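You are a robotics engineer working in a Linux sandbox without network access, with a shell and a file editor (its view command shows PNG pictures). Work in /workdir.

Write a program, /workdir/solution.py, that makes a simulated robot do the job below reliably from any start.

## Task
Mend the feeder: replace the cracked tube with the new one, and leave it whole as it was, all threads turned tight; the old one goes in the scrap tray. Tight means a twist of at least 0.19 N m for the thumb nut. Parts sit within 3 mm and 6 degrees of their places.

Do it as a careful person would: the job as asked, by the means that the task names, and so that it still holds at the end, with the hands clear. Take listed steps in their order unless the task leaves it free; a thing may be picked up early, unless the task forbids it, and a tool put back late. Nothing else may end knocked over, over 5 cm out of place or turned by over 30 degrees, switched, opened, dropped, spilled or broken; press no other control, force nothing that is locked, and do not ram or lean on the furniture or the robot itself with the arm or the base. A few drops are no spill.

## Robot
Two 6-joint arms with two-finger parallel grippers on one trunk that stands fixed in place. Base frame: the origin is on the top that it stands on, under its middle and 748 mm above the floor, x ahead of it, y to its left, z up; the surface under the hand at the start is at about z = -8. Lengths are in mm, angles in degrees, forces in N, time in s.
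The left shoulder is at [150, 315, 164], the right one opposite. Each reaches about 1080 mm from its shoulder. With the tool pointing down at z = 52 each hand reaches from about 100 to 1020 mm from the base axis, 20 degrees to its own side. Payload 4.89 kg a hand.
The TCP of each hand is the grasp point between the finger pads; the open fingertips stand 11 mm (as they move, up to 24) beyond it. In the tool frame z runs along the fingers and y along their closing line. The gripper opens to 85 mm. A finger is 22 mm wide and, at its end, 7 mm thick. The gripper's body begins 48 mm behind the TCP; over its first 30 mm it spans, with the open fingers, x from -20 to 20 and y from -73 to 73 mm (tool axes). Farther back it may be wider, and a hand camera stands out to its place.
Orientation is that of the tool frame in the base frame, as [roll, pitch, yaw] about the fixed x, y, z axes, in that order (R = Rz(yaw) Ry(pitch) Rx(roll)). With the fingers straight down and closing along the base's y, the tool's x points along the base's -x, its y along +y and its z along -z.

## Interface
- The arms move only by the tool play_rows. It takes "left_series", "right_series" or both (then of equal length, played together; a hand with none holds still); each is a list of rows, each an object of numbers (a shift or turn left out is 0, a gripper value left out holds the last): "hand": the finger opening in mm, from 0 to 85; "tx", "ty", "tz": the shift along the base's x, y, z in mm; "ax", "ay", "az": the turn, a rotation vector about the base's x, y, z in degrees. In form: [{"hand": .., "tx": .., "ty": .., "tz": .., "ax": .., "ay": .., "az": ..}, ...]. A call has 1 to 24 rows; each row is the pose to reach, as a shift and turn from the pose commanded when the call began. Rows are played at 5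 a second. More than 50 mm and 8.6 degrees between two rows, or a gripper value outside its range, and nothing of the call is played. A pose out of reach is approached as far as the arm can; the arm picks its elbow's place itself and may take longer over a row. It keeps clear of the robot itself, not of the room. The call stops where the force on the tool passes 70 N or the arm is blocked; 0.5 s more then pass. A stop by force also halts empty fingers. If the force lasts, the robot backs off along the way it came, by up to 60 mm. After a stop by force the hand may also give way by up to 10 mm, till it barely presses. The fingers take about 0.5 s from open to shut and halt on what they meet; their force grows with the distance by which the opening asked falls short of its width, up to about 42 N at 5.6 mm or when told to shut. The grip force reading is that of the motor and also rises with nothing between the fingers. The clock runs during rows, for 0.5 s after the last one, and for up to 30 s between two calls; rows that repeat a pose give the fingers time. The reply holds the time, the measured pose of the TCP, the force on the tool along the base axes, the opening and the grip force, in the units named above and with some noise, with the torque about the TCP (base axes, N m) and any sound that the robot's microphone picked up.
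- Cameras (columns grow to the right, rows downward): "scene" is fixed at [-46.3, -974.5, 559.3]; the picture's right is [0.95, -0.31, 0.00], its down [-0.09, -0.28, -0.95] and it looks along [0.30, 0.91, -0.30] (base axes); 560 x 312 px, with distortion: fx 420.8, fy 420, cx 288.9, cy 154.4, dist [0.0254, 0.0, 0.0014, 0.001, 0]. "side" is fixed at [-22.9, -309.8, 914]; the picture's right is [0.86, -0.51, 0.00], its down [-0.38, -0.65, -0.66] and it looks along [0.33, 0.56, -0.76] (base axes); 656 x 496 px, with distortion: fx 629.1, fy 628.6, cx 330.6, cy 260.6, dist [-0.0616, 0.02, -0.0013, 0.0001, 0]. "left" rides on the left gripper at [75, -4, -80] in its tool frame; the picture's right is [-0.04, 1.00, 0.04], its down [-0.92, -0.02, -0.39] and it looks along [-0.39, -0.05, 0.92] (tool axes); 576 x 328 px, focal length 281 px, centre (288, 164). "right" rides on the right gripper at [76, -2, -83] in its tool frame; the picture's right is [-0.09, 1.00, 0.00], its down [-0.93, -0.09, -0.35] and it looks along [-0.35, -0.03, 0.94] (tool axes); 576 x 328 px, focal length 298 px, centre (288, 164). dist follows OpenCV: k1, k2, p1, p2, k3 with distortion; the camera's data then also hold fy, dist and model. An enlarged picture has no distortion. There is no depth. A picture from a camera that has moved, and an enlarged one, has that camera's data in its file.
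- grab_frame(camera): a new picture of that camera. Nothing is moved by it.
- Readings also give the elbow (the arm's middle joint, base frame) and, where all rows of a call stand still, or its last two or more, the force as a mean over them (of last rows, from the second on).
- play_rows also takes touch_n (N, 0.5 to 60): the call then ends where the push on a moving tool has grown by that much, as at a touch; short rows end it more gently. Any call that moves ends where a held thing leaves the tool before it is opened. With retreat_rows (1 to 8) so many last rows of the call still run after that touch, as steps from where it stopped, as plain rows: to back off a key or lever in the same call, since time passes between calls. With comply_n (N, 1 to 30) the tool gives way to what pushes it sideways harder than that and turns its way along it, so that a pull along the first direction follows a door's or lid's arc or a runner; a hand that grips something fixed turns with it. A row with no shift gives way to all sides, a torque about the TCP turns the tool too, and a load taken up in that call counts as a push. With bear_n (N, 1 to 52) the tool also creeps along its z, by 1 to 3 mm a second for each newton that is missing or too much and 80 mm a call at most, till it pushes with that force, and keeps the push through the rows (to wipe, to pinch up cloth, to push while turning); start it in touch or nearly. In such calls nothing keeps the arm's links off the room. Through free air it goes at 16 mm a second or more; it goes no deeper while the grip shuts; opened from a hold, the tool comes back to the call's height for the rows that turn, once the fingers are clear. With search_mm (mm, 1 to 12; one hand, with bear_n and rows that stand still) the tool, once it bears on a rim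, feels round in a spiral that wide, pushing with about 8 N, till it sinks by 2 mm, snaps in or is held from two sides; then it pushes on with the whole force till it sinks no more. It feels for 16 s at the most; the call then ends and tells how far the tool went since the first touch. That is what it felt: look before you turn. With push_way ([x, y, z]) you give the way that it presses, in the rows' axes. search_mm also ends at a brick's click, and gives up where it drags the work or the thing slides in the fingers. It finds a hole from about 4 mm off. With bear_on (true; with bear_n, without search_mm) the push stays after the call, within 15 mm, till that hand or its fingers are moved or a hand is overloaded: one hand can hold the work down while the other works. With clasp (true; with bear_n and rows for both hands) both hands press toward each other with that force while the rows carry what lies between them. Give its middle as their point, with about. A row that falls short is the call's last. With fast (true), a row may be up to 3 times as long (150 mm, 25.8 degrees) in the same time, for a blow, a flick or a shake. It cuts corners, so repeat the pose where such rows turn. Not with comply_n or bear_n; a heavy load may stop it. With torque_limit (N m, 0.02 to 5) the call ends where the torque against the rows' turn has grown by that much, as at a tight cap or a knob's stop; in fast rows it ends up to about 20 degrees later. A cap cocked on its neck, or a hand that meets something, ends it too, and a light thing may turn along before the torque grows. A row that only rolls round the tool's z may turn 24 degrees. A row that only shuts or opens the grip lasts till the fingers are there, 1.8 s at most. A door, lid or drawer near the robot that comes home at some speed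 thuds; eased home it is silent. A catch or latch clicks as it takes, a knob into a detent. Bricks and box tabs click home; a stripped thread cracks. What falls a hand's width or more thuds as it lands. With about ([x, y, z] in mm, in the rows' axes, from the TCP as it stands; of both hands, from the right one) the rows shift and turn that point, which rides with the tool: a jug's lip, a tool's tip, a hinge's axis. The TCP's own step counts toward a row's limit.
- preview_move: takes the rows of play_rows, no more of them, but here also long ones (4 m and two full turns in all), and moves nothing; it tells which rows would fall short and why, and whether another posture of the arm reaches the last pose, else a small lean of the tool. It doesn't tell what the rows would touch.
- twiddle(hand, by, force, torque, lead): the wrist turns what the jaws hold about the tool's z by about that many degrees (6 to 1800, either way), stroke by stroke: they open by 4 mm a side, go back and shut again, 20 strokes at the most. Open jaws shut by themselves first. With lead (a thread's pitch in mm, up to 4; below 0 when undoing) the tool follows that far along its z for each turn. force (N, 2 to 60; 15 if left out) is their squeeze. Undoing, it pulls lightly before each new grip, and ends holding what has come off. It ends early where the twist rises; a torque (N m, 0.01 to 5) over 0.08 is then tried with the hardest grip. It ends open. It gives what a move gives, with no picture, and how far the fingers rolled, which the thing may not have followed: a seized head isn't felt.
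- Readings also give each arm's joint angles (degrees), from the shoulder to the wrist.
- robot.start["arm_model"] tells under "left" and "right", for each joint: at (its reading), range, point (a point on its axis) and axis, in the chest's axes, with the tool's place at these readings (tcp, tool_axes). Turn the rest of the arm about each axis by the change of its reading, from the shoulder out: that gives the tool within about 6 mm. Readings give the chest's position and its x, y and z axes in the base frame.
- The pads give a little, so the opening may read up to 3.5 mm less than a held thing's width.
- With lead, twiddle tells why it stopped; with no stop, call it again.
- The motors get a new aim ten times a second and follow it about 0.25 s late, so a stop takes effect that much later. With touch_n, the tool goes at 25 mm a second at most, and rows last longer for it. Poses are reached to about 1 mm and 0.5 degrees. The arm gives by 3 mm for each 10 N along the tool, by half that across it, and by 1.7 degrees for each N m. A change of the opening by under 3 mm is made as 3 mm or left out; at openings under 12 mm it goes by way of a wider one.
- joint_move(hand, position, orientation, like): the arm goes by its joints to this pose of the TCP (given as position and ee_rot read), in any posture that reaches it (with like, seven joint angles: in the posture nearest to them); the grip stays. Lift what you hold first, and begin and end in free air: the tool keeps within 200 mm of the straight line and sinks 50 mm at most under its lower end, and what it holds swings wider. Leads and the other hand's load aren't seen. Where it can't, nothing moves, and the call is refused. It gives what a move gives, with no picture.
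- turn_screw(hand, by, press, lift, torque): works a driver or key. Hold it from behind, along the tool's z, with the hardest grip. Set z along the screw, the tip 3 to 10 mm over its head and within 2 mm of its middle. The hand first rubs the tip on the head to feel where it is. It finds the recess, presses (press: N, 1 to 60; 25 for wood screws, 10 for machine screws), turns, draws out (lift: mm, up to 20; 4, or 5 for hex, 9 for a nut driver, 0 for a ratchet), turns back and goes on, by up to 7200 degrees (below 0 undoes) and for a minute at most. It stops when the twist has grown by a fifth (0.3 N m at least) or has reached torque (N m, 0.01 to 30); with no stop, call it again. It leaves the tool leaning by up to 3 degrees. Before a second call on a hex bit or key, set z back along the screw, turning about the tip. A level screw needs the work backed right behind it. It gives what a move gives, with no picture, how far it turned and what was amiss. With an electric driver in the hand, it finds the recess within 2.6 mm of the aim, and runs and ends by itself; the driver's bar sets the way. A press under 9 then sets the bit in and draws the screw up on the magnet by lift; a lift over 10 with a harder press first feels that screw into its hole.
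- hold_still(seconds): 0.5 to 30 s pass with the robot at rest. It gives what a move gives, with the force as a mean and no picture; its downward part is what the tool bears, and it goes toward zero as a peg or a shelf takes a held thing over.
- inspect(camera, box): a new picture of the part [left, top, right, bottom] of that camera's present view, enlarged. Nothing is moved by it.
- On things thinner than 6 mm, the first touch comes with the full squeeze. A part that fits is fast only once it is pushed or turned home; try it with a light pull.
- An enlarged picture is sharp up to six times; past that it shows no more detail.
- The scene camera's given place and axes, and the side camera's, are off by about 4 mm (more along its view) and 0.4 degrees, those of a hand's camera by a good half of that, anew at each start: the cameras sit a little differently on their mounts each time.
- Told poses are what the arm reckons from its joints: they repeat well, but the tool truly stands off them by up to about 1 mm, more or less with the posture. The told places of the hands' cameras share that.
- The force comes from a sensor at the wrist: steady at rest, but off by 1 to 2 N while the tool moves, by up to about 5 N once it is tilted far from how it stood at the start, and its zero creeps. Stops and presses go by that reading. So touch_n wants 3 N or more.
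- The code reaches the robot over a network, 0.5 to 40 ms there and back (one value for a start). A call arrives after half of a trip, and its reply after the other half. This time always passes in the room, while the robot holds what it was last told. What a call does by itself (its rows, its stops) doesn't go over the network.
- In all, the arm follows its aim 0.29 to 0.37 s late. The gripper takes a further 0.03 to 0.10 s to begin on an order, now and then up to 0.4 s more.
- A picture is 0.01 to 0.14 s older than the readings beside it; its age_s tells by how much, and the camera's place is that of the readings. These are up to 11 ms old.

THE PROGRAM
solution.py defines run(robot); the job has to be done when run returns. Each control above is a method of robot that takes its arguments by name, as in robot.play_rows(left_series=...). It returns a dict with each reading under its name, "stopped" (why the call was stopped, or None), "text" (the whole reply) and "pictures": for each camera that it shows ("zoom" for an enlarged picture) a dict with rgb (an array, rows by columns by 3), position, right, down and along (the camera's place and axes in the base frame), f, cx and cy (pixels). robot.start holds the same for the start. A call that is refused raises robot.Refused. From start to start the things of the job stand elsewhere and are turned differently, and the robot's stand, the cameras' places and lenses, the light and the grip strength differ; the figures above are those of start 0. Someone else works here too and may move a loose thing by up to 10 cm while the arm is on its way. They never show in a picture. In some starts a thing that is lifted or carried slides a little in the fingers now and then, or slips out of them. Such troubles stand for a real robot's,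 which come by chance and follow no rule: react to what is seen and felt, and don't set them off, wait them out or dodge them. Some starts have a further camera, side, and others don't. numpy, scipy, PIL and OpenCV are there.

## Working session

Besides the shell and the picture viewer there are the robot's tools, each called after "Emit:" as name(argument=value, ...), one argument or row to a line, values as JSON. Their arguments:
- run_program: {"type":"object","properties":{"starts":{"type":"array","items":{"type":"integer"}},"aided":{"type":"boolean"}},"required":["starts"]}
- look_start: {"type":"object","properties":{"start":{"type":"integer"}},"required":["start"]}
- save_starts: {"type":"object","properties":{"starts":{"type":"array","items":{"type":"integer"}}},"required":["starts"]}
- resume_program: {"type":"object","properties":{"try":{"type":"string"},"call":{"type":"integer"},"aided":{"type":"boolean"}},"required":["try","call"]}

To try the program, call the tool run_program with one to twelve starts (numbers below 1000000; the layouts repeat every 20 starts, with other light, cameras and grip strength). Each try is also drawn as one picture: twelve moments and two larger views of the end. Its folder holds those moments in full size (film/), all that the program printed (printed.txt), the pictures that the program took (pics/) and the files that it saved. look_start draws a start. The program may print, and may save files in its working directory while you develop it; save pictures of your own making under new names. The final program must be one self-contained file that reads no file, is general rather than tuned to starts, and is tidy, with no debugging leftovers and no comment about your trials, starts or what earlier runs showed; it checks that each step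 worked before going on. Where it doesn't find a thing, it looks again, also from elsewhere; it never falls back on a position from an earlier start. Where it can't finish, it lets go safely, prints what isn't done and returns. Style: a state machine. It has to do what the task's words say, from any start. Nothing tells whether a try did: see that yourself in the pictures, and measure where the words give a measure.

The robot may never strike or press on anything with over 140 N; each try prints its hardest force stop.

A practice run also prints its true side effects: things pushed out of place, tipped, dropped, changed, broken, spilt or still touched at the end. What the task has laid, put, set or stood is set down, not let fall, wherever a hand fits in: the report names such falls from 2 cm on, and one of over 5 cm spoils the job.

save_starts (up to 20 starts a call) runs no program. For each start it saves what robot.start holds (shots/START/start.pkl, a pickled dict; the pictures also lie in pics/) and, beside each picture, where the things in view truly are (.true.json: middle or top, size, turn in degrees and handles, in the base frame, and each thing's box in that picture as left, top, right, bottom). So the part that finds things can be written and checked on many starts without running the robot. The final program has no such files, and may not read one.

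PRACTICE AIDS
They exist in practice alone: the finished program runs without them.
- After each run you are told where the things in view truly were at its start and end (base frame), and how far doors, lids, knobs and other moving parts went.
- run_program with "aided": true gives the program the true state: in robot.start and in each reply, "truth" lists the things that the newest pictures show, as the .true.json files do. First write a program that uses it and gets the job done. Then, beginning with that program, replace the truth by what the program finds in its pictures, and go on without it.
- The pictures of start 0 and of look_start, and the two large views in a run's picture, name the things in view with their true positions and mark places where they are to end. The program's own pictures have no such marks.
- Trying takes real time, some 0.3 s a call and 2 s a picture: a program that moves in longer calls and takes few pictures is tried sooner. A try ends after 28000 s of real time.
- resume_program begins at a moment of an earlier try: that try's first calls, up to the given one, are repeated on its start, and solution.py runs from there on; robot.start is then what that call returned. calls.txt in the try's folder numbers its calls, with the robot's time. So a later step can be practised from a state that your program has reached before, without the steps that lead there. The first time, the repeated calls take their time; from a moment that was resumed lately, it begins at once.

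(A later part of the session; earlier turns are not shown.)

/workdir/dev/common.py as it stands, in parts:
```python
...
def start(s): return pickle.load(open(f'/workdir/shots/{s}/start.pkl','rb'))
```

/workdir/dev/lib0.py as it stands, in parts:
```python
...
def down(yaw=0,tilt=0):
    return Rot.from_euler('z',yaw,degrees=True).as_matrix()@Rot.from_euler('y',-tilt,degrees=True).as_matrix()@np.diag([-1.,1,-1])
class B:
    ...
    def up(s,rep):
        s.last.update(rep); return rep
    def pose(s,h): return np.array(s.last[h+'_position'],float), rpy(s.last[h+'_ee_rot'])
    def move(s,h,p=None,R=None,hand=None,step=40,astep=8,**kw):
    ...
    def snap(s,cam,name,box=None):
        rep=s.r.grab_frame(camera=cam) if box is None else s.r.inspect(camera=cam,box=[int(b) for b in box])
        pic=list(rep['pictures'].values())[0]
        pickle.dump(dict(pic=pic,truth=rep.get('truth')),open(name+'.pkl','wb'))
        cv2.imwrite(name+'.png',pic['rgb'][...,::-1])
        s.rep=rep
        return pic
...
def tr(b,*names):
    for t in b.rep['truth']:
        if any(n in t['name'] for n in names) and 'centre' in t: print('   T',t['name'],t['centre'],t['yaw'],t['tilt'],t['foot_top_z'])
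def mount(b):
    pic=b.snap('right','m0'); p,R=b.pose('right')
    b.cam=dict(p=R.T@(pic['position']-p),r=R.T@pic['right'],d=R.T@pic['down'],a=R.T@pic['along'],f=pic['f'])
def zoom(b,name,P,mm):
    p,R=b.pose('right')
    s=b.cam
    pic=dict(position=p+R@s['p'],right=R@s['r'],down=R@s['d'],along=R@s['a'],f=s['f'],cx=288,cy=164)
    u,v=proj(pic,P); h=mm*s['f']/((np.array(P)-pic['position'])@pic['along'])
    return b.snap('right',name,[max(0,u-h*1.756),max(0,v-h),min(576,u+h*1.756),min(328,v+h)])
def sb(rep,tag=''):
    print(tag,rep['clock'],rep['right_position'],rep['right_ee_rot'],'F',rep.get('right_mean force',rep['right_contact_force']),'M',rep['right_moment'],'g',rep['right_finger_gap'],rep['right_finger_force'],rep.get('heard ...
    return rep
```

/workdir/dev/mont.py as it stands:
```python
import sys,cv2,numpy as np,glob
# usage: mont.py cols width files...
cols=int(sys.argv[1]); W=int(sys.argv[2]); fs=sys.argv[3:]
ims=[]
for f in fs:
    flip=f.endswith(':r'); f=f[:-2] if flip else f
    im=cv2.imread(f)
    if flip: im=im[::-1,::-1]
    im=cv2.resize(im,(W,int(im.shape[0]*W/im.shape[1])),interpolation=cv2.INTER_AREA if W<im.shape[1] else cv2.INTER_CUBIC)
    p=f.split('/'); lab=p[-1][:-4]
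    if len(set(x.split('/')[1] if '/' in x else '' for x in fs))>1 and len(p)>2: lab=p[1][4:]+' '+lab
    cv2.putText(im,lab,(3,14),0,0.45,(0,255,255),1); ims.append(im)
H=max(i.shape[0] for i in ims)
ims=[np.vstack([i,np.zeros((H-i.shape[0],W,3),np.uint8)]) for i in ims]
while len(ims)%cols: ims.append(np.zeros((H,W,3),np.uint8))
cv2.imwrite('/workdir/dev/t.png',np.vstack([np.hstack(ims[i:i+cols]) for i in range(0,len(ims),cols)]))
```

View /workdir/dev/t.png

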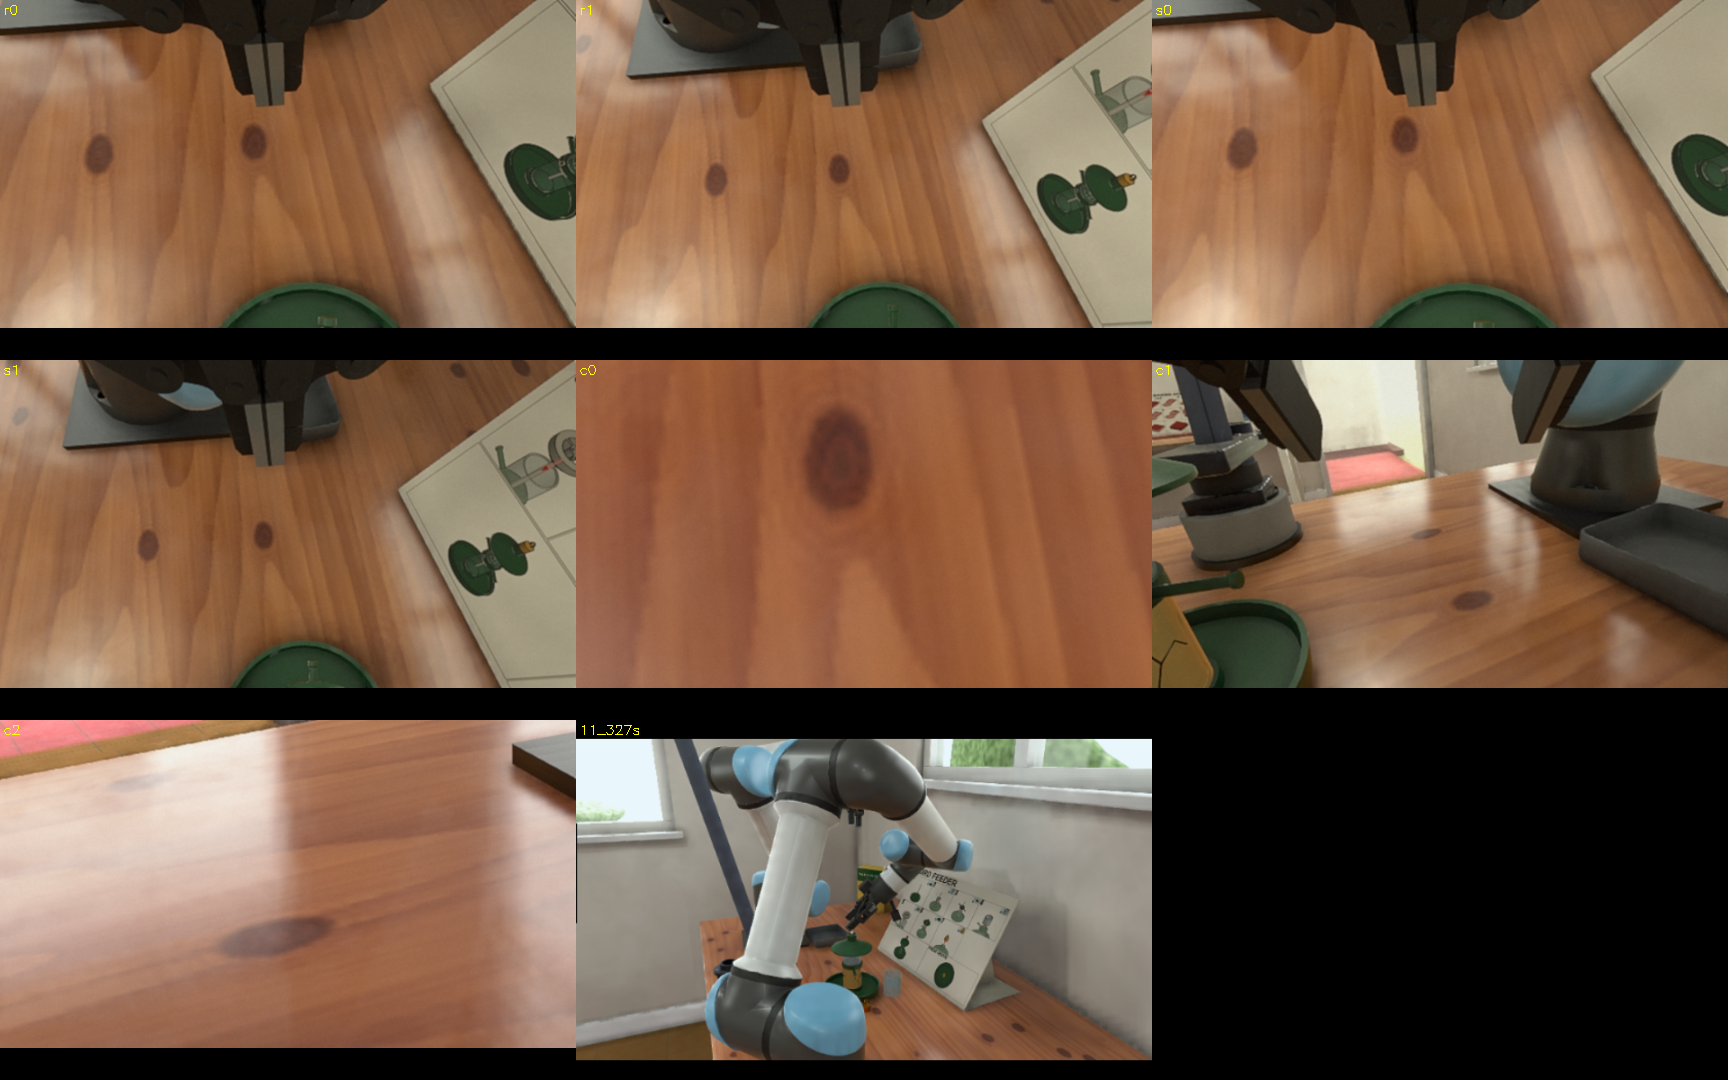

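```bash
cd /workdir; paste runs/005_start0/calls.txt runs/006_start0/calls.txt | sed -n 14,54p
```

```text
14 7.2 s inspect	14 7.2 s inspect
15 72.1 s twiddle	15 72.1 s twiddle
16 73.1 s hold_still	16 73.1 s hold_still
17 74.0 s play_rows	17 74.0 s play_rows
18 138.3 s twiddle	18 138.3 s twiddle
19 138.3 s grab_frame	19 138.3 s grab_frame
20 200.1 s twiddle	20 200.1 s twiddle
21 200.2 s grab_frame	21 200.2 s grab_frame
22 255.8 s twiddle	22 255.8 s twiddle
23 256.8 s hold_still	23 256.8 s hold_still
24 256.8 s grab_frame	24 256.8 s grab_frame
25 260.7 s play_rows	25 260.7 s play_rows
26 261.7 s hold_still	26 261.7 s hold_still
27 262.6 s play_rows	27 262.6 s play_rows
28 263.4 s play_rows	28 263.4 s play_rows
29 264.3 s play_rows	29 264.3 s play_rows
30 264.3 s inspect	30 264.3 s inspect
31 265.8 s play_rows	31 265.8 s play_rows
32 267.1 s play_rows	32 267.4 s play_rows
33 268.1 s hold_still	33 268.4 s hold_still
34 273.6 s play_rows	34 270.9 s play_rows
35 277.4 s play_rows	35 271.9 s play_rows
36 278.7 s play_rows	36 272.9 s play_rows
37 280.3 s play_rows	37 274.6 s play_rows
38 281.8 s play_rows	38 276.0 s play_rows
39 283.2 s play_rows	39 278.1 s play_rows
40 284.9 s play_rows	40 278.9 s play_rows
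41 284.9 s grab_frame	41 279.0 s grab_frame
42 287.4 s play_rows	42 280.5 s play_rows
43 288.4 s hold_still	43 281.5 s hold_still
44 288.4 s grab_frame	44 281.5 s grab_frame
45 290.5 s play_rows	45 283.6 s play_rows
46 292.1 s play_rows	46 284.5 s play_rows
47 294.3 s play_rows	47 285.5 s play_rows
48 295.5 s play_rows	48 286.8 s play_rows
49 296.7 s play_rows	49 287.8 s play_rows
50 296.7 s inspect	50 287.9 s inspect
51 298.1 s play_rows	51 289.3 s play_rows
52 300.2 s play_rows	52 291.6 s play_rows
53 300.2 s inspect	53 291.6 s inspect
	54 292.6 s hold_still
```

```bash
cd /workdir
cat dev/lib0.py > solution.py; cat >> solution.py <<'E'
def run(robot):
    b=B(robot); M=lambda *a,**k:b.move('right',*a,**k)
    T={t['name']:t for t in robot.start['truth'] if 'centre' in t}
    X,Y=T['feeder dish']['centre'][:2]; z0=T['feeder dish']['foot_top_z'][0]; s=T['feeder dish']['size'][2]/171
    Z=lambda h:z0+h*s
    mount(b); D=down(90)
    def shot(name,P=None,mm=0):
        pic=b.snap('right',name) if P is None else zoom(b,name,P,mm)
        p,R=b.pose('right')
        pickle.dump(dict(pic=pic,truth=b.rep.get('truth'),p=p,R=R,gap=b.last['right_finger_gap']),open(name+'.pkl','wb'))
    M([X+10,Y-40,420],down(0)); shot('a0')
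    M([X,Y,Z(188)+70],down(0)); shot('a1')
    M([X,Y,Z(188)+70],down(120)); shot('a2')
    M([X,Y,Z(188)+70],down(-90)); shot('a3')
    M([X,Y,Z(188)+70],down(0))
    M([X,Y-60,Z(188)+50],down(90,40)); shot('a4')
    M([X,Y,Z(188)+60],down(0),hand=24*s+12)
    j=b.last['right_joint angles'][6]
    R0=down(j-165)
    M([X,Y,Z(188)+60],R0)
    sb(M([X,Y,Z(162)+24],R0,step=15),'at nut')
    for i in range(12):
        rows=[dict(hand=0)]+[dict(az=330*k/14,tz=0.917*k/14) for k in range(1,15)]
        sb(b.up(robot.play_rows(right_series=rows)),'turn')
        if i>=7:
            f0=sb(b.up(robot.hold_still(seconds=0.5)),' still')['right_mean force'][2]
            f=sb(b.up(robot.play_rows(right_series=[dict(tz=3)]*4)),' pull')['right_mean force'][2]
            shot('u%d'%i); tr(b,'nut','dish')
            if f>-1.5: break
            b.up(robot.play_rows(right_series=[dict(tz=-3)]*2))
        try: rep=robot.play_rows(right_series=[dict(hand=24*s+10)]+[dict(az=-66*k) for k in range(1,6)],fast=True)
        except robot.Refused as e:
            if i==0: print(e)
            rep=robot.play_rows(right_series=[dict(hand=24*s+10)]+[dict(az=-330*k/14) for k in range(1,15)])
        b.up(rep)
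        if i<2: sb(rep,' back'); b.snap('right','x'); tr(b,'nut','dish')
    M([X,Y,Z(188)+40],step=15); M([X,Y,Z(188)+40],D); shot('n1')
    def park(x,y,zt,zg,R,op):
        for P,kw in (([x,y,zt],{}),([x,y,zg+8],{}),([x,y,zg-6],dict(step=2,touch_n=4))):
            rep=M(P,R,**kw)
            if 'left the tool' in (rep['stopped'] or ''): sb(rep,'SLIP'); break
        M(hand=op); M([x,y,zg+60],R); shot('p%d'%b.n); b.n+=1; M([x,y,zt],R)
    park(X-110,Y-60,Z(188)+40,z0+2*s+24,D,50)
    M([X,Y,Z(188)+40],D); M([X,Y,Z(144)+24],D,step=20); sb(M(hand=0),'roof'); shot('f0'); M([X,Y,Z(205)+24],D,step=15); shot('f1')
    park(X-70,Y+165,Z(205)+24,Z(23)+24,D,72)
    M([X,Y,Z(188)+40],D); shot('r_'); M([X,Y,Z(121)+21],D,step=20); sb(M(hand=0),'ring'); shot('r0'); M([X,Y,Z(187)+21],D,step=15); shot('r1')
    park(X+50,Y+135,Z(187)+21,Z(6)+21,D,72)
    M([X,Y,Z(188)+21],D); shot('s_'); M([X,Y,Z(171)-44],D,step=20); sb(M(hand=0),'short'); shot('s0'); M([X,Y,Z(270)-44],D,step=20); shot('s1')
    park(X-130,Y+40,Z(270)-44,Z(171-81)-44,D,72)
    M([X,Y+45,Z(200)],D); shot('c0',[X,Y,Z(85)],35)
    yaw=T['perch collar']['yaw']+180+35
    R=down(yaw,45); tip=R[:,2]*8
    M(np.array([X,Y,Z(200)])-tip,R,hand=80); shot('c1'); M(np.array([X,Y,Z(120)])-tip,R,step=20); shot('c2')
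    sb(M(np.array([X,Y,Z(84)])-tip,R,step=10)); sb(M(hand=0),'collar'); shot('c3')
    sb(M(np.array([X,Y,Z(200)])-tip,R,step=15)); shot('c4'); shot('c5',[X,Y,Z(182)],22); tr(b,'collar','dish')
    sb(M(np.array([X,Y,Z(80)])-tip,R,step=5,touch_n=4)); shot('c6'); tr(b,'collar','dish','crack')
E
```

```text
(no output)
```

Emit:
run_program(
  starts=[12,6,9],
  aided=true,
)

```text
start 12: the program ran to its end; ended at 160 s after 108 calls; force stops 0; side effects: feeder perches is still touched; picture: runs/007_start12/film.png
truly, at the start (base frame, mm): feeder dish middle [303.0, -14.0, 85.0], turned -81.0 degrees; new tube middle [280.0, -199.0, 26.0], turned 98.0 degrees; perch collar middle [303.0, -14.0, 77.0], turned -81.0 degrees; short tube middle [303.0, -14.0, 101.0], turned -81.0 degrees; feeder roof middle [303.0, -14.0, 141.0], turned -81.0 degrees; thumb nut middle [303.0, -14.0, 175.0], turned -81.0 degrees; cracked tube middle [303.0, -14.0, 43.0], turned -81.0 degrees; scrap tray top [273.0, 330.0, 2.0], turned -82.0 degrees; bird seed carton middle [628.0, 501.0, 82.0], turned -92.0 degrees; leaflet middle [554.0, 57.0, 138.0], turned -94.0 degrees
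truly, at the end (base frame, mm): feeder dish middle [303.0, -14.0, 85.0], turned -79.0 degrees; new tube middle [280.0, -199.0, 26.0], turned 98.0 degrees; perch collar middle [303.0, -13.0, 77.0], turned -79.0 degrees; short tube middle [174.0, 26.0, 18.0], turned -78.0 degrees; top ring middle [353.0, 121.0, 5.0], turned -78.0 degrees; feeder roof middle [234.0, 152.0, 18.0], turned -79.0 degrees; thumb nut middle [194.0, -74.0, 12.0], turned -72.0 degrees; cracked tube middle [303.0, -13.0, 43.0], turned -79.0 degrees; scrap tray top [273.0, 330.0, 2.0], turned -82.0 degrees; leaflet middle [554.0, 57.0, 138.0], turned -94.0 degrees; bird seed carton middle [628.0, 501.0, 82.0], turned -92.0 degrees; scrap tray middle [273.0, 330.0, 12.0], turned -82.0 degrees
.0, 191.0]
turn 44.1 [302.3, -13.8, 189.5] [-179.8, 0.0, 28.3] F [0.4, -0.3, 0.5] M [0.09, 0.04, -0.02] g 23.9 96.8  
turn 51.8 [302.2, -14.1, 190.6] [-179.9, 0.2, 28.0] F [0.2, 0.0, 0.0] M [0.0, 0.03, -0.01] g 24.4 96.6  
turn 59.6 [302.4, -13.9, 191.4] [-179.9, 0.2, 28.1] F [-0.5, 0.0, 0.5] M [0.03, -0.07, -0.01] g 23.9 96.7  
turn 67.2 [302.5, -13.9, 192.4] [-179.9, 0.1, 28.1] F [0.2, 0.0, 0.5] M [-0.02, 0.06, -0.01] g 23.9 96.1  
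turn 74.9 [302.6, -13.7, 193.2] [180.0, -0.1, 28.2] F [0.2, 0.6, 0.0] M [-0.03, 0.01, 0.0] g 24.4 96.8  
turn 82.7 [302.8, -13.5, 194.5] [179.8, 0.1, 28.1] F [-0.6, 0.0, 0.2] M [0.0, -0.09, 0.01] g 24.4 96.6  
 still 83.7 [302.8, -13.5, 194.5] [179.8, 0.1, 27.9] F [-0.59, -0.2, 0.22] M [0.06, -0.1, 0.0] g 24.4 96.6  
 pull 85.1 [302.9, -13.5, 197.4] [179.8, 0.1, 27.9] F [-0.43, -0.28, -0.29] M [0.05, -0.06, 0.01] g 24.4 96.6  
   T feeder dish [303.0, -14.0, 85.0] -79.0 0 [-2.0, 172.0]
   T thumb nut [302.0, -14.0, 185.0] 40.0 0 [170.0, 199.0]
STOP stopped in row 6 (right hand): the force on the tool changed by as muc
roof 102.3 [302.8, -14.5, 169.3] [-180.0, 0.1, -89.8] F [-0.1, -0.12, 1.2] M [0.05, -0.02, 0.02] g 24.4 97.0  
STOP stopped in row 6 (right hand): the force on the tool changed by as muc
ring 117.7 [303.6, -13.6, 141.5] [179.9, 0.0, -89.8] F [-0.02, -0.26, 0.85] M [0.05, 0.03, 0.01] g 51.7 95.2  
STOP stopped in row 8 (right hand): the force on the tool changed by as muc
short 132.8 [303.8, -13.4, 128.5] [179.8, -0.2, -90.3] F [-0.39, -0.05, 1.31] M [0.0, -0.05, 0.01] g 48.4 96.6  
STOP stopped in row 7 (right hand): the force on the tool changed by as muc
 149.8 [307.2, -17.9, 88.9] [179.7, 45.0, -46.0] F [3.6, 0.2, 0.4] M [-0.06, 0.34, 0.22] g 79.9 0.1  
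collar 151.6 [307.3, -18.0, 89.3] [179.8, 45.0, -45.9] F [3.01, 0.53, 1.12] M [-0.17, 0.26, 0.24] g 52.8 96.6  
 153.8 [306.9, -18.2, 206.6] [-180.0, 44.7, -45.9] F [3.0, 0.6, -0.5] M [-0.11, 0.29, 0.21] g 52.8 96.1  
   T feeder dish [303.0, -14.0, 85.0] -79.0 0 [-2.0, 172.0]
   T perch collar [302.0, -14.0, 194.0] -79.0 0 [183.0, 204.0]
STOP stopped in row 1 (right hand): the force on the tool changed by as muc
 160.2 [307.0, -17.6, 89.4] [-180.0, 44.8, -46.4] F [3.7, 0.8, 1.3] M [-0.15, 0.35, 0.26] g 52.8 96.6  stopped in row 1 (right hand): the force on the tool changed by as muc
   T feeder dish [303.0, -14.0, 85.0] -79.0 0 [-2.0, 172.0]
   T perch collar [303.0, -13.0, 77.0] -79.0 0 [66.0, 87.0]
   T cracked tube [303.0, -13.0, 43.0] -79.0 0 [15.0, 72.0]

start 6: the program ran to its end; ended at 165 s after 107 calls; force stops 0; side effects: feeder perches is still touched; picture: runs/007_start6/film.png
truly, at the start (base frame, mm): feeder dish middle [305.0, 54.0, 96.0], turned -92.0 degrees; new tube middle [291.0, -103.0, 30.0], turned -154.0 degrees; perch collar middle [305.0, 54.0, 87.0], turned -92.0 degrees; short tube middle [305.0, 54.0, 114.0], turned -92.0 degrees; feeder roof middle [305.0, 54.0, 159.0], turned -92.0 degrees; thumb nut middle [305.0, 54.0, 198.0], turned -92.0 degrees; cracked tube middle [305.0, 54.0, 49.0], turned -92.0 degrees; scrap tray top [351.0, 295.0, 2.0], turned -104.0 degrees; bird seed carton middle [603.0, 427.0, 61.0], turned 105.0 degrees; leaflet middle [570.0, 53.0, 125.0], turned -80.0 degrees
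truly, at the end (base frame, mm): feeder dish middle [305.0, 54.0, 96.0], turned -92.0 degrees; new tube middle [291.0, -103.0, 30.0], turned -154.0 degrees; perch collar middle [304.0, 55.0, 203.0], turned -93.0 degrees; short tube middle [174.0, 94.0, 21.0], turned -92.0 degrees; top ring middle [354.0, 189.0, 6.0], turned -92.0 degrees; feeder roof middle [237.0, 221.0, 34.0], turned -92.0 degrees; thumb nut middle [194.0, -6.0, 14.0], turned -99.0 degrees; cracked tube middle [305.0, 54.0, 49.0], turned -92.0 degrees; scrap tray top [351.0, 295.0, 2.0], turned -104.0 degrees; leaflet middle [570.0, 53.0, 125.0], turned -80.0 degrees; scrap tray middle [351.0, 295.0, 12.0], turned -104.0 degrees; bird seed carton middle [603.0, 427.0, 61.0], turned 105.0 degrees
 [183.0, 215.0]
turn 44.9 [305.5, 53.4, 210.5] [179.7, -0.4, 32.8] F [3.2, -1.5, -0.3] M [-0.04, -0.06, -0.02] g 27.2 97.9  
turn 53.4 [305.6, 53.3, 211.5] [179.8, -0.3, 32.8] F [0.8, -0.5, -0.7] M [-0.02, 0.06, -0.03] g 27.2 97.2  
turn 61.5 [305.5, 53.4, 212.1] [180.0, -0.3, 32.8] F [0.8, -1.2, -0.2] M [-0.02, 0.04, -0.02] g 27.5 97.6  
turn 69.4 [305.5, 53.3, 213.1] [180.0, -0.3, 32.6] F [0.3, -0.8, 0.1] M [0.0, -0.02, -0.02] g 27.2 97.4  
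turn 77.5 [305.5, 53.3, 214.2] [179.9, -0.4, 32.8] F [0.6, -1.1, -0.5] M [0.05, 0.04, -0.03] g 26.9 98.1  
turn 85.5 [305.4, 53.7, 214.6] [179.8, -0.2, 32.9] F [0.5, 0.1, -0.1] M [-0.01, 0.03, 0.0] g 27.5 97.9  
 still 86.6 [305.4, 53.7, 214.6] [179.8, -0.2, 32.9] F [0.22, 0.11, 0.02] M [-0.03, 0.04, 0.0] g 27.5 97.5  
 pull 88.1 [305.5, 53.8, 217.5] [179.8, -0.2, 32.9] F [-0.11, 0.17, -1.16] M [-0.02, 0.0, 0.0] g 27.5 97.3  
   T feeder dish [305.0, 54.0, 96.0] -92.0 0 [-2.0, 194.0]
   T thumb nut [305.0, 54.0, 207.0] 28.0 0 [191.0, 224.0]
STOP stopped in row 8 (right hand): the force on the tool changed by as muc
roof 108.1 [305.2, 53.8, 187.4] [-179.8, 0.0, -90.0] F [0.24, 0.07, 0.43] M [-0.01, -0.06, 0.0] g 26.2 95.9  
STOP stopped in row 3 (right hand): the force on the tool changed by as muc
ring 124.1 [305.1, 53.8, 158.1] [-179.9, 0.2, -90.0] F [2.85, -0.67, -0.04] M [-0.01, 0.07, 0.01] g 59.5 97.2  
STOP stopped in row 7 (right hand): the force on the tool changed by as muc
short 140.2 [305.5, 54.0, 151.3] [180.0, 0.1, -90.0] F [-0.68, -0.53, 1.89] M [0.06, -0.06, 0.01] g 53.8 96.9  
STOP stopped in row 7 (right hand): the force on the tool changed by as muc
 158.6 [308.5, 49.1, 99.7] [-179.8, 44.8, -56.9] F [2.3, -0.7, -0.6] M [0.13, 0.25, 0.18] g 80.0 0.0  
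collar 160.6 [308.4, 49.1, 99.9] [-179.7, 44.8, -56.8] F [2.26, -0.6, -0.4] M [0.14, 0.24, 0.17] g 59.2 97.2  
 163.2 [307.8, 49.2, 232.6] [179.5, 44.9, -57.5] F [2.2, -0.1, -1.8] M [0.12, 0.26, 0.2] g 59.2 96.7  
   T feeder dish [305.0, 54.0, 96.0] -92.0 0 [-2.0, 194.0]
   T perch collar [304.0, 55.0, 220.0] -93.0 1 [207.0, 232.0]
STOP stopped in row 6 (right hand): the force on the tool changed by as muc
 165.0 [308.5, 49.4, 216.0] [179.5, 44.9, -57.5] F [2.5, -1.2, -1.8] M [0.17, 0.24, 0.14] g 59.2 96.7  stopped in row 6 (right hand): the force on the tool changed by as muc
   T feeder dish [305.0, 54.0, 96.0] -92.0 0 [-2.0, 194.0]
   T perch collar [304.0, 55.0, 203.0] -93.0 1 [191.0, 215.0]
   T cracked tube [305.0, 54.0, 49.0] -92.0 0 [17.0, 81.0]

start 9: the program ran to its end; ended at 162 s after 107 calls; force stops 0; side effects: feeder perches is still touched; picture: runs/007_start9/film.png
truly, at the start (base frame, mm): feeder dish middle [272.0, -60.0, 78.0], turned -102.0 degrees; new tube middle [192.0, -200.0, 21.0], turned 110.0 degrees; perch collar middle [272.0, -60.0, 70.0], turned -102.0 degrees; short tube middle [272.0, -60.0, 94.0], turned -102.0 degrees; feeder roof middle [272.0, -60.0, 133.0], turned -102.0 degrees; thumb nut middle [272.0, -60.0, 166.0], turned -102.0 degrees; cracked tube middle [272.0, -60.0, 38.0], turned -102.0 degrees; scrap tray top [351.0, 146.0, -3.0], turned -81.0 degrees; leaflet middle [616.0, -84.0, 134.0], turned -80.0 degrees; scrap tray middle [351.0, 146.0, 8.0], turned -81.0 degrees
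truly, at the end (base frame, mm): feeder dish middle [272.0, -60.0, 78.0], turned -102.0 degrees; new tube middle [192.0, -200.0, 21.0], turned 110.0 degrees; perch collar middle [272.0, -59.0, 70.0], turned -103.0 degrees; short tube middle [142.0, -20.0, 13.0], turned -104.0 degrees; top ring middle [322.0, 67.0, 0.0], turned -97.0 degrees; feeder roof middle [202.0, 105.0, 13.0], turned -102.0 degrees; thumb nut middle [162.0, -120.0, 7.0], turned -99.0 degrees; cracked tube middle [272.0, -59.0, 38.0], turned -102.0 degrees; scrap tray top [352.0, 158.0, -3.0], turned -85.0 degrees; scrap tray middle [352.0, 158.0, 8.0], turned -85.0 degrees; leaflet middle [616.0, -84.0, 134.0], turned -80.0 degrees
 [272.8, -59.7, 180.7] [179.9, -0.1, 26.1] F [0.4, 0.1, -0.5] M [0.03, 0.09, -0.04] g 24.0 49.9  
turn 52.8 [272.9, -59.5, 181.5] [179.8, -0.2, 26.1] F [-0.2, 0.4, -0.4] M [0.01, -0.02, -0.04] g 23.5 49.9  
turn 60.6 [272.8, -59.7, 183.0] [179.9, -0.3, 26.3] F [0.2, 0.2, -0.3] M [-0.02, 0.04, -0.03] g 23.5 50.0  
turn 68.4 [272.7, -59.8, 183.7] [179.9, -0.2, 26.1] F [0.4, 0.3, -0.5] M [0.01, 0.09, -0.04] g 24.0 49.2  
turn 76.5 [272.3, -59.7, 184.5] [179.6, -0.1, 26.1] F [0.2, 0.6, -0.7] M [-0.05, 0.04, -0.03] g 23.5 49.7  
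turn 84.3 [272.3, -59.7, 185.6] [179.8, -0.2, 26.1] F [1.1, 0.4, -0.3] M [-0.06, 0.15, 0.0] g 23.5 50.0  
 still 85.3 [272.3, -59.8, 185.6] [179.8, -0.2, 26.0] F [0.87, 0.42, -0.12] M [-0.06, 0.12, -0.02] g 23.5 49.7  
 pull 86.8 [272.4, -59.8, 188.2] [179.8, -0.2, 26.0] F [0.82, 0.04, -0.84] M [-0.04, 0.09, -0.02] g 23.5 50.1  
   T feeder dish [272.0, -60.0, 78.0] -102.0 0 [-7.0, 163.0]
   T thumb nut [272.0, -60.0, 177.0] 17.0 0 [163.0, 190.0]
STOP stopped in row 7 (right hand): the force on the tool changed by as muc
roof 105.1 [272.2, -60.0, 160.1] [179.9, -0.2, -90.2] F [0.8, 0.44, 0.4] M [-0.04, 0.07, 0.0] g 24.0 50.7  
STOP stopped in row 7 (right hand): the force on the tool changed by as muc
ring 121.2 [272.2, -60.3, 134.7] [180.0, -0.3, -89.6] F [0.42, -0.2, 0.29] M [0.01, 0.07, -0.01] g 50.0 49.5  
STOP stopped in row 3 (right hand): the force on the tool changed by as muc
short 135.5 [271.9, -60.0, 119.4] [-179.8, -0.2, -89.9] F [0.8, -0.06, 0.36] M [0.01, 0.12, -0.02] g 47.2 49.6  
STOP stopped in row 7 (right hand): the force on the tool changed by as muc
 152.3 [274.4, -65.0, 81.7] [179.9, 45.0, -67.1] F [-0.1, 1.6, 1.0] M [-0.27, -0.07, 0.05] g 80.0 0.1  
collar 154.0 [274.4, -65.1, 81.9] [179.6, 44.8, -67.4] F [-0.04, 1.35, 1.05] M [-0.2, -0.02, 0.05] g 51.5 49.3  
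 156.3 [274.1, -65.4, 197.1] [-179.8, 45.1, -66.5] F [-0.2, 0.8, -1.0] M [-0.07, -0.02, 0.0] g 51.5 49.9  
   T feeder dish [272.0, -60.0, 78.0] -102.0 0 [-7.0, 163.0]
   T perch collar [272.0, -60.0, 185.0] -102.0 1 [175.0, 196.0]
STOP stopped in row 24 (right hand): the force on the tool changed by as mu
 162.1 [274.5, -64.9, 81.6] [-179.9, 45.2, -67.0] F [0.2, 1.0, 1.1] M [-0.11, -0.03, 0.02] g 51.5 49.6  stopped in row 24 (right hand): the force on the tool changed by as mu
   T feeder dish [272.0, -60.0, 78.0] -102.0 0 [-7.0, 163.0]
   T perch collar [272.0, -59.0, 70.0] -103.0 0 [60.0, 81.0]
   T cracked tube [272.0, -59.0, 38.0] -102.0 0 [10.0, 66.0]
```

```bash
cd /workdir; r=runs/007_start12; head -12 $r/printed.txt | cut -c1-170; python3 dev/mont.py 4 480 $r/{a0,a1,a2,a4,n1,p0,f1,p1,r_,r1,p2,s_,s1,p3,c0,c1,c2,c3,c4,c5}.png:r
```

```text
at nut 24.3 [302.2, -14.2, 187.2] [179.9, 0.0, 58.0] F [0.5, -0.1, 0.8] M [0.01, 0.07, 0.02] g 36.4 0.3  
turn 28.2 [301.7, -14.4, 188.4] [179.9, 0.0, 28.3] F [-3.1, -2.6, 0.8] M [0.09, -0.01, -0.02] g 24.4 96.7  
row 2 steps farther than a row can; nothing moved
 back 32.5 [302.2, -13.6, 187.9] [-179.9, 0.1, 58.1] F [-0.3, -0.3, 0.3] M [0.05, -0.04, 0.01] g 34.0 0.0  
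   T feeder dish [302.0, -14.0, 85.0] -79.0 0 [-2.0, 172.0]
   T thumb nut [302.0, -14.0, 176.0] -111.0 0 [162.0, 190.0]
turn 36.3 [302.4, -13.6, 189.0] [-179.9, 0.1, 28.3] F [0.1, -0.2, 0.7] M [0.1, -0.01, -0.02] g 24.4 96.5  
 back 40.1 [302.4, -13.8, 188.5] [-179.8, 0.0, 58.2] F [0.8, -0.4, 0.0] M [0.05, 0.12, 0.0] g 34.9 0.0  
   T feeder dish [302.0, -14.0, 85.0] -79.0 0 [-2.0, 172.0]
   T thumb nut [302.0, -14.0, 177.0] -140.0 0 [162.0, 191.0]
turn 44.1 [302.3, -13.8, 189.5] [-179.8, 0.0, 28.3] F [0.4, -0.3, 0.5] M [0.09, 0.04, -0.02] g 23.9 96.8  
turn 51.8 [302.2, -14.1, 190.6] [-179.9, 0.2, 28.0] F [0.2, 0.0, 0.0] M [0.0, 0.03, -0.01] g 24.4 96.6  
```

View /workdir/dev/t.png

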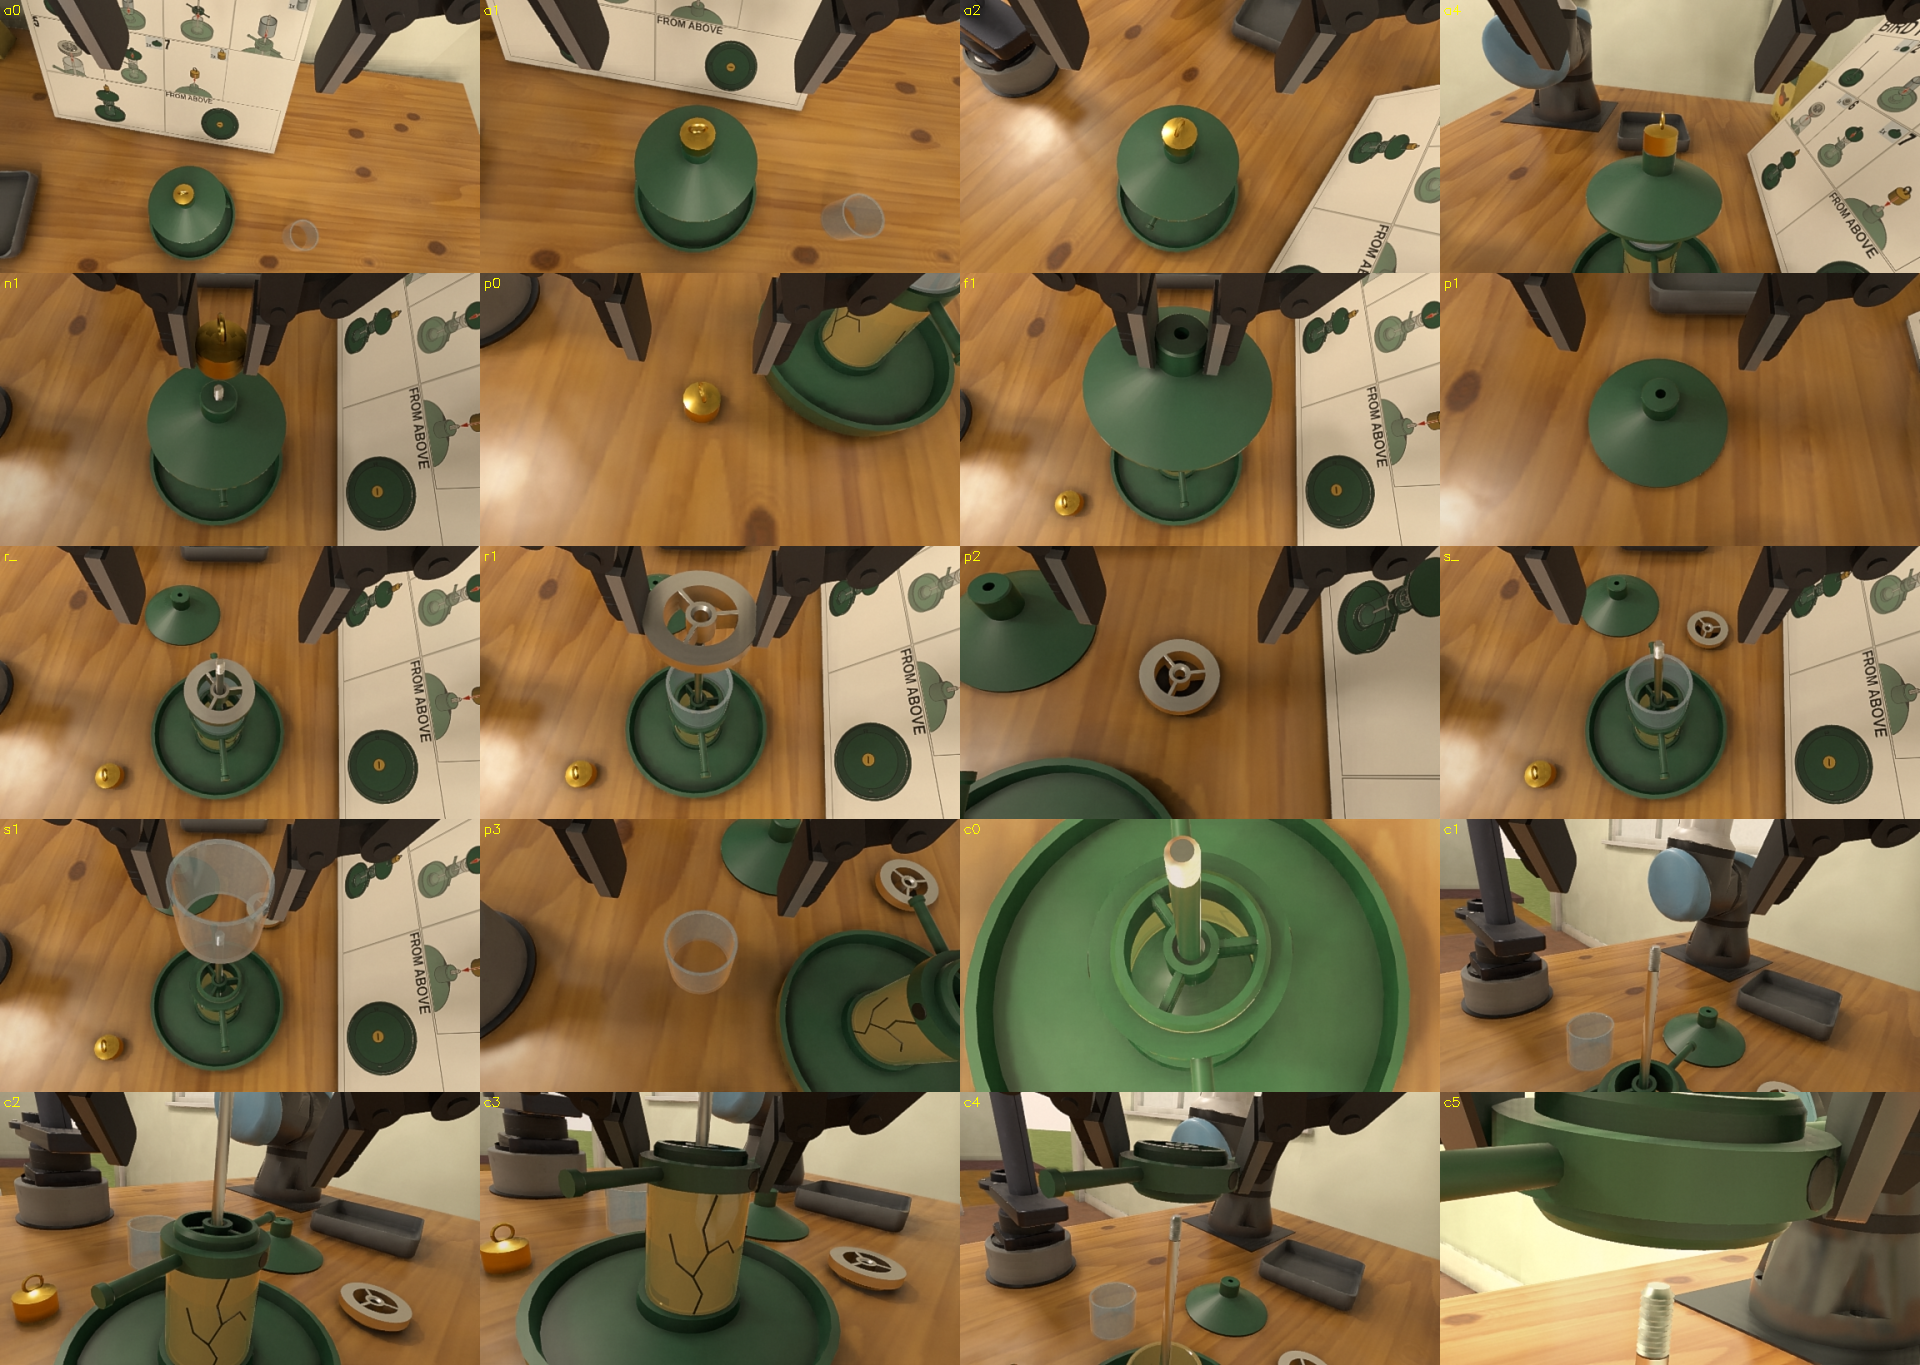

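```bash
cd /workdir
sed -n 12,20p runs/007_start12/calls.txt;  sed -n 36,44p runs/007_start12/calls.txt
cat dev/lib0.py > solution.py; cat >> solution.py <<'E'
def run(robot):
    b=B(robot)
    P=lambda rows,**k:b.up(robot.play_rows(right_series=rows,**k))
    def q(rep,tag): print(tag,rep['right_position'][2],rep['right_ee_rot'][2],'Fz',rep.get('right_mean force',rep['right_contact_force'])[2],'Mz',rep['right_moment'][2],rep.get('heard',''),(rep['stopped'] or '')[:150],[t['yaw'] for t in rep['truth'] if t['name'] in('thumb nut','feeder dish','perch collar')])
    b.snap('right','x')
    q(P([dict(hand=17)]),'grip')
    q(P([dict(tz=3)]*4),'pull'); q(P([dict(tz=-3)]*4),'back')
    q(P([{}]*4,bear_n=20),'bear'); q(P([{}]*2),'after')
    q(P([dict(tz=-6)]*3),'press')
    for i in range(6): q(P([dict(az=6)]),'undo')
    for i in range(22):
        rep=P([dict(az=-5)]); q(rep,'do')
        if rep.get('heard'): break
E
```

```text
12 15.6 s grab_frame
13 18.9 s play_rows
14 22.7 s play_rows
15 24.3 s play_rows
16 28.2 s play_rows
17 32.5 s play_rows
18 32.5 s grab_frame
19 36.3 s play_rows
20 40.1 s play_rows
36 86.4 s play_rows
37 90.0 s play_rows
38 90.0 s grab_frame
39 91.4 s play_rows
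40 93.0 s play_rows
41 94.8 s play_rows
42 95.8 s play_rows
43 96.8 s play_rows
44 96.9 s grab_frame
```

Emit:
resume_program(
  try="007_start12",
  call=15,
  aided=true,
)

```text
start 12: the program ran to its end; ended at 55 s after 35 calls; force stops 0; side effects: feeder nut is still touched; picture: runs/008_start12/film.png
truly, at the start (base frame, mm): feeder dish middle [303.0, -14.0, 85.0], turned -81.0 degrees; new tube middle [280.0, -199.0, 26.0], turned 98.0 degrees; perch collar middle [303.0, -14.0, 77.0], turned -81.0 degrees; short tube middle [303.0, -14.0, 101.0], turned -81.0 degrees; feeder roof middle [303.0, -14.0, 141.0], turned -81.0 degrees; thumb nut middle [303.0, -14.0, 175.0], turned -81.0 degrees; cracked tube middle [303.0, -14.0, 43.0], turned -81.0 degrees; scrap tray top [273.0, 330.0, 2.0], turned -82.0 degrees; bird seed carton middle [628.0, 501.0, 82.0], turned -92.0 degrees; leaflet middle [554.0, 57.0, 138.0], turned -94.0 degrees
truly, at the end (base frame, mm): feeder dish middle [313.0, -22.0, 85.0], turned -84.0 degrees; new tube middle [280.0, -199.0, 26.0], turned 98.0 degrees; perch collar middle [313.0, -22.0, 77.0], turned -84.0 degrees; short tube middle [313.0, -22.0, 101.0], turned -84.0 degrees; feeder roof middle [313.0, -22.0, 141.0], turned -84.0 degrees; thumb nut middle [313.0, -22.0, 175.0], turned -84.0 degrees; cracked tube middle [313.0, -22.0, 43.0], turned -84.0 degrees; scrap tray top [273.0, 330.0, 2.0], turned -82.0 degrees; leaflet middle [554.0, 57.0, 138.0], turned -94.0 degrees; bird seed carton middle [628.0, 501.0, 82.0], turned -92.0 degrees; scrap tray middle [273.0, 330.0, 12.0], turned -82.0 degrees
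grip 187.7 58.0 Fz 2.47 Mz 0.01   [-81.0, -81.0, -81.0]
pull 187.7 58.0 Fz -4.69 Mz 0.02   [-81.0, -81.0, -81.0]
back 187.7 58.0 Fz 2.15 Mz 0.0   [-81.0, -81.0, -81.0]
bear 187.6 58.0 Fz 17.4 Mz 0.01   [-81.0, -81.0, -81.0]
after 187.6 58.0 Fz 21.0 Mz 0.02   [-81.0, -81.0, -81.0]
press 187.6 58.1 Fz 33.19 Mz 0.03   [-81.0, -81.0, -81.0]
undo 187.6 63.5 Fz 33.4 Mz -0.22   [-81.0, -81.0, -76.0]
undo 187.6 69.6 Fz 32.2 Mz -0.17   [-81.0, -81.0, -70.0]
undo 187.6 76.0 Fz 36.0 Mz -0.13   [-81.0, -81.0, -63.0]
undo 187.7 82.1 Fz 34.8 Mz -0.07   [-81.0, -81.0, -57.0]
undo 187.7 88.0 Fz 34.8 Mz -0.03   [-81.0, -81.0, -52.0]
undo 187.7 93.9 Fz 35.1 Mz -0.03   [-81.0, -81.0, -46.0]
do 187.6 89.2 Fz 34.5 Mz 0.04   [-81.0, -81.0, -50.0]
do 187.6 84.3 Fz 35.3 Mz 0.07   [-81.0, -81.0, -55.0]
do 187.6 79.6 Fz 34.8 Mz 0.11   [-81.0, -81.0, -60.0]
do 187.6 74.5 Fz 32.7 Mz 0.15   [-81.0, -81.0, -65.0]
do 187.6 69.5 Fz 32.3 Mz 0.19   [-81.0, -81.0, -70.0]
do 187.6 64.7 Fz 32.5 Mz 0.23   [-81.0, -81.0, -75.0]
do 187.5 59.8 Fz 32.8 Mz 0.24   [-81.0, -81.0, -80.0]
do 187.3 55.3 Fz 30.8 Mz 0.58   [-82.0, -82.0, -82.0]
do 186.5 50.0 Fz 30.2 Mz 0.42   [-82.0, -82.0, -82.0]
do 186.2 47.8 Fz 28.6 Mz 0.4   [-82.0, -82.0, -82.0]
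do 186.2 47.6 Fz 29.1 Mz 0.3   [-82.0, -82.0, -82.0]
do 186.0 47.1 Fz 28.5 Mz 0.24   [-82.0, -82.0, -82.0]
do 186.2 46.7 Fz 28.2 Mz 0.13   [-83.0, -83.0, -83.0]
do 186.2 46.4 Fz 28.2 Mz 0.07   [-83.0, -83.0, -83.0]
do 186.0 46.1 Fz 27.8 Mz 0.08   [-83.0, -83.0, -83.0]
do 186.2 45.8 Fz 26.8 Mz 0.07   [-83.0, -83.0, -83.0]
do 185.9 45.4 Fz 27.9 Mz 0.02   [-84.0, -84.0, -84.0]
do 186.0 45.1 Fz 27.9 Mz -0.1   [-84.0, -84.0, -84.0]
do 186.0 44.9 Fz 27.7 Mz 0.18   [-84.0, -84.0, -84.0]
do 186.0 44.7 Fz 28.9 Mz 0.0   [-84.0, -84.0, -84.0]
do 186.0 44.4 Fz 28.7 Mz 0.06   [-84.0, -84.0, -84.0]
do 185.8 44.1 Fz 27.7 Mz 0.02   [-84.0, -84.0, -84.0]
```

```bash
cd /workdir; head -12 runs/008*/printed.txt
```

```text
grip 187.7 58.0 Fz 2.47 Mz 0.01   [-81.0, -81.0, -81.0]
pull 187.7 58.0 Fz -4.69 Mz 0.02   [-81.0, -81.0, -81.0]
back 187.7 58.0 Fz 2.15 Mz 0.0   [-81.0, -81.0, -81.0]
bear 187.6 58.0 Fz 17.4 Mz 0.01   [-81.0, -81.0, -81.0]
after 187.6 58.0 Fz 21.0 Mz 0.02   [-81.0, -81.0, -81.0]
press 187.6 58.1 Fz 33.19 Mz 0.03   [-81.0, -81.0, -81.0]
undo 187.6 63.5 Fz 33.4 Mz -0.22   [-81.0, -81.0, -76.0]
undo 187.6 69.6 Fz 32.2 Mz -0.17   [-81.0, -81.0, -70.0]
undo 187.6 76.0 Fz 36.0 Mz -0.13   [-81.0, -81.0, -63.0]
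undo 187.7 82.1 Fz 34.8 Mz -0.07   [-81.0, -81.0, -57.0]
undo 187.7 88.0 Fz 34.8 Mz -0.03   [-81.0, -81.0, -52.0]
undo 187.7 93.9 Fz 35.1 Mz -0.03   [-81.0, -81.0, -46.0]
```

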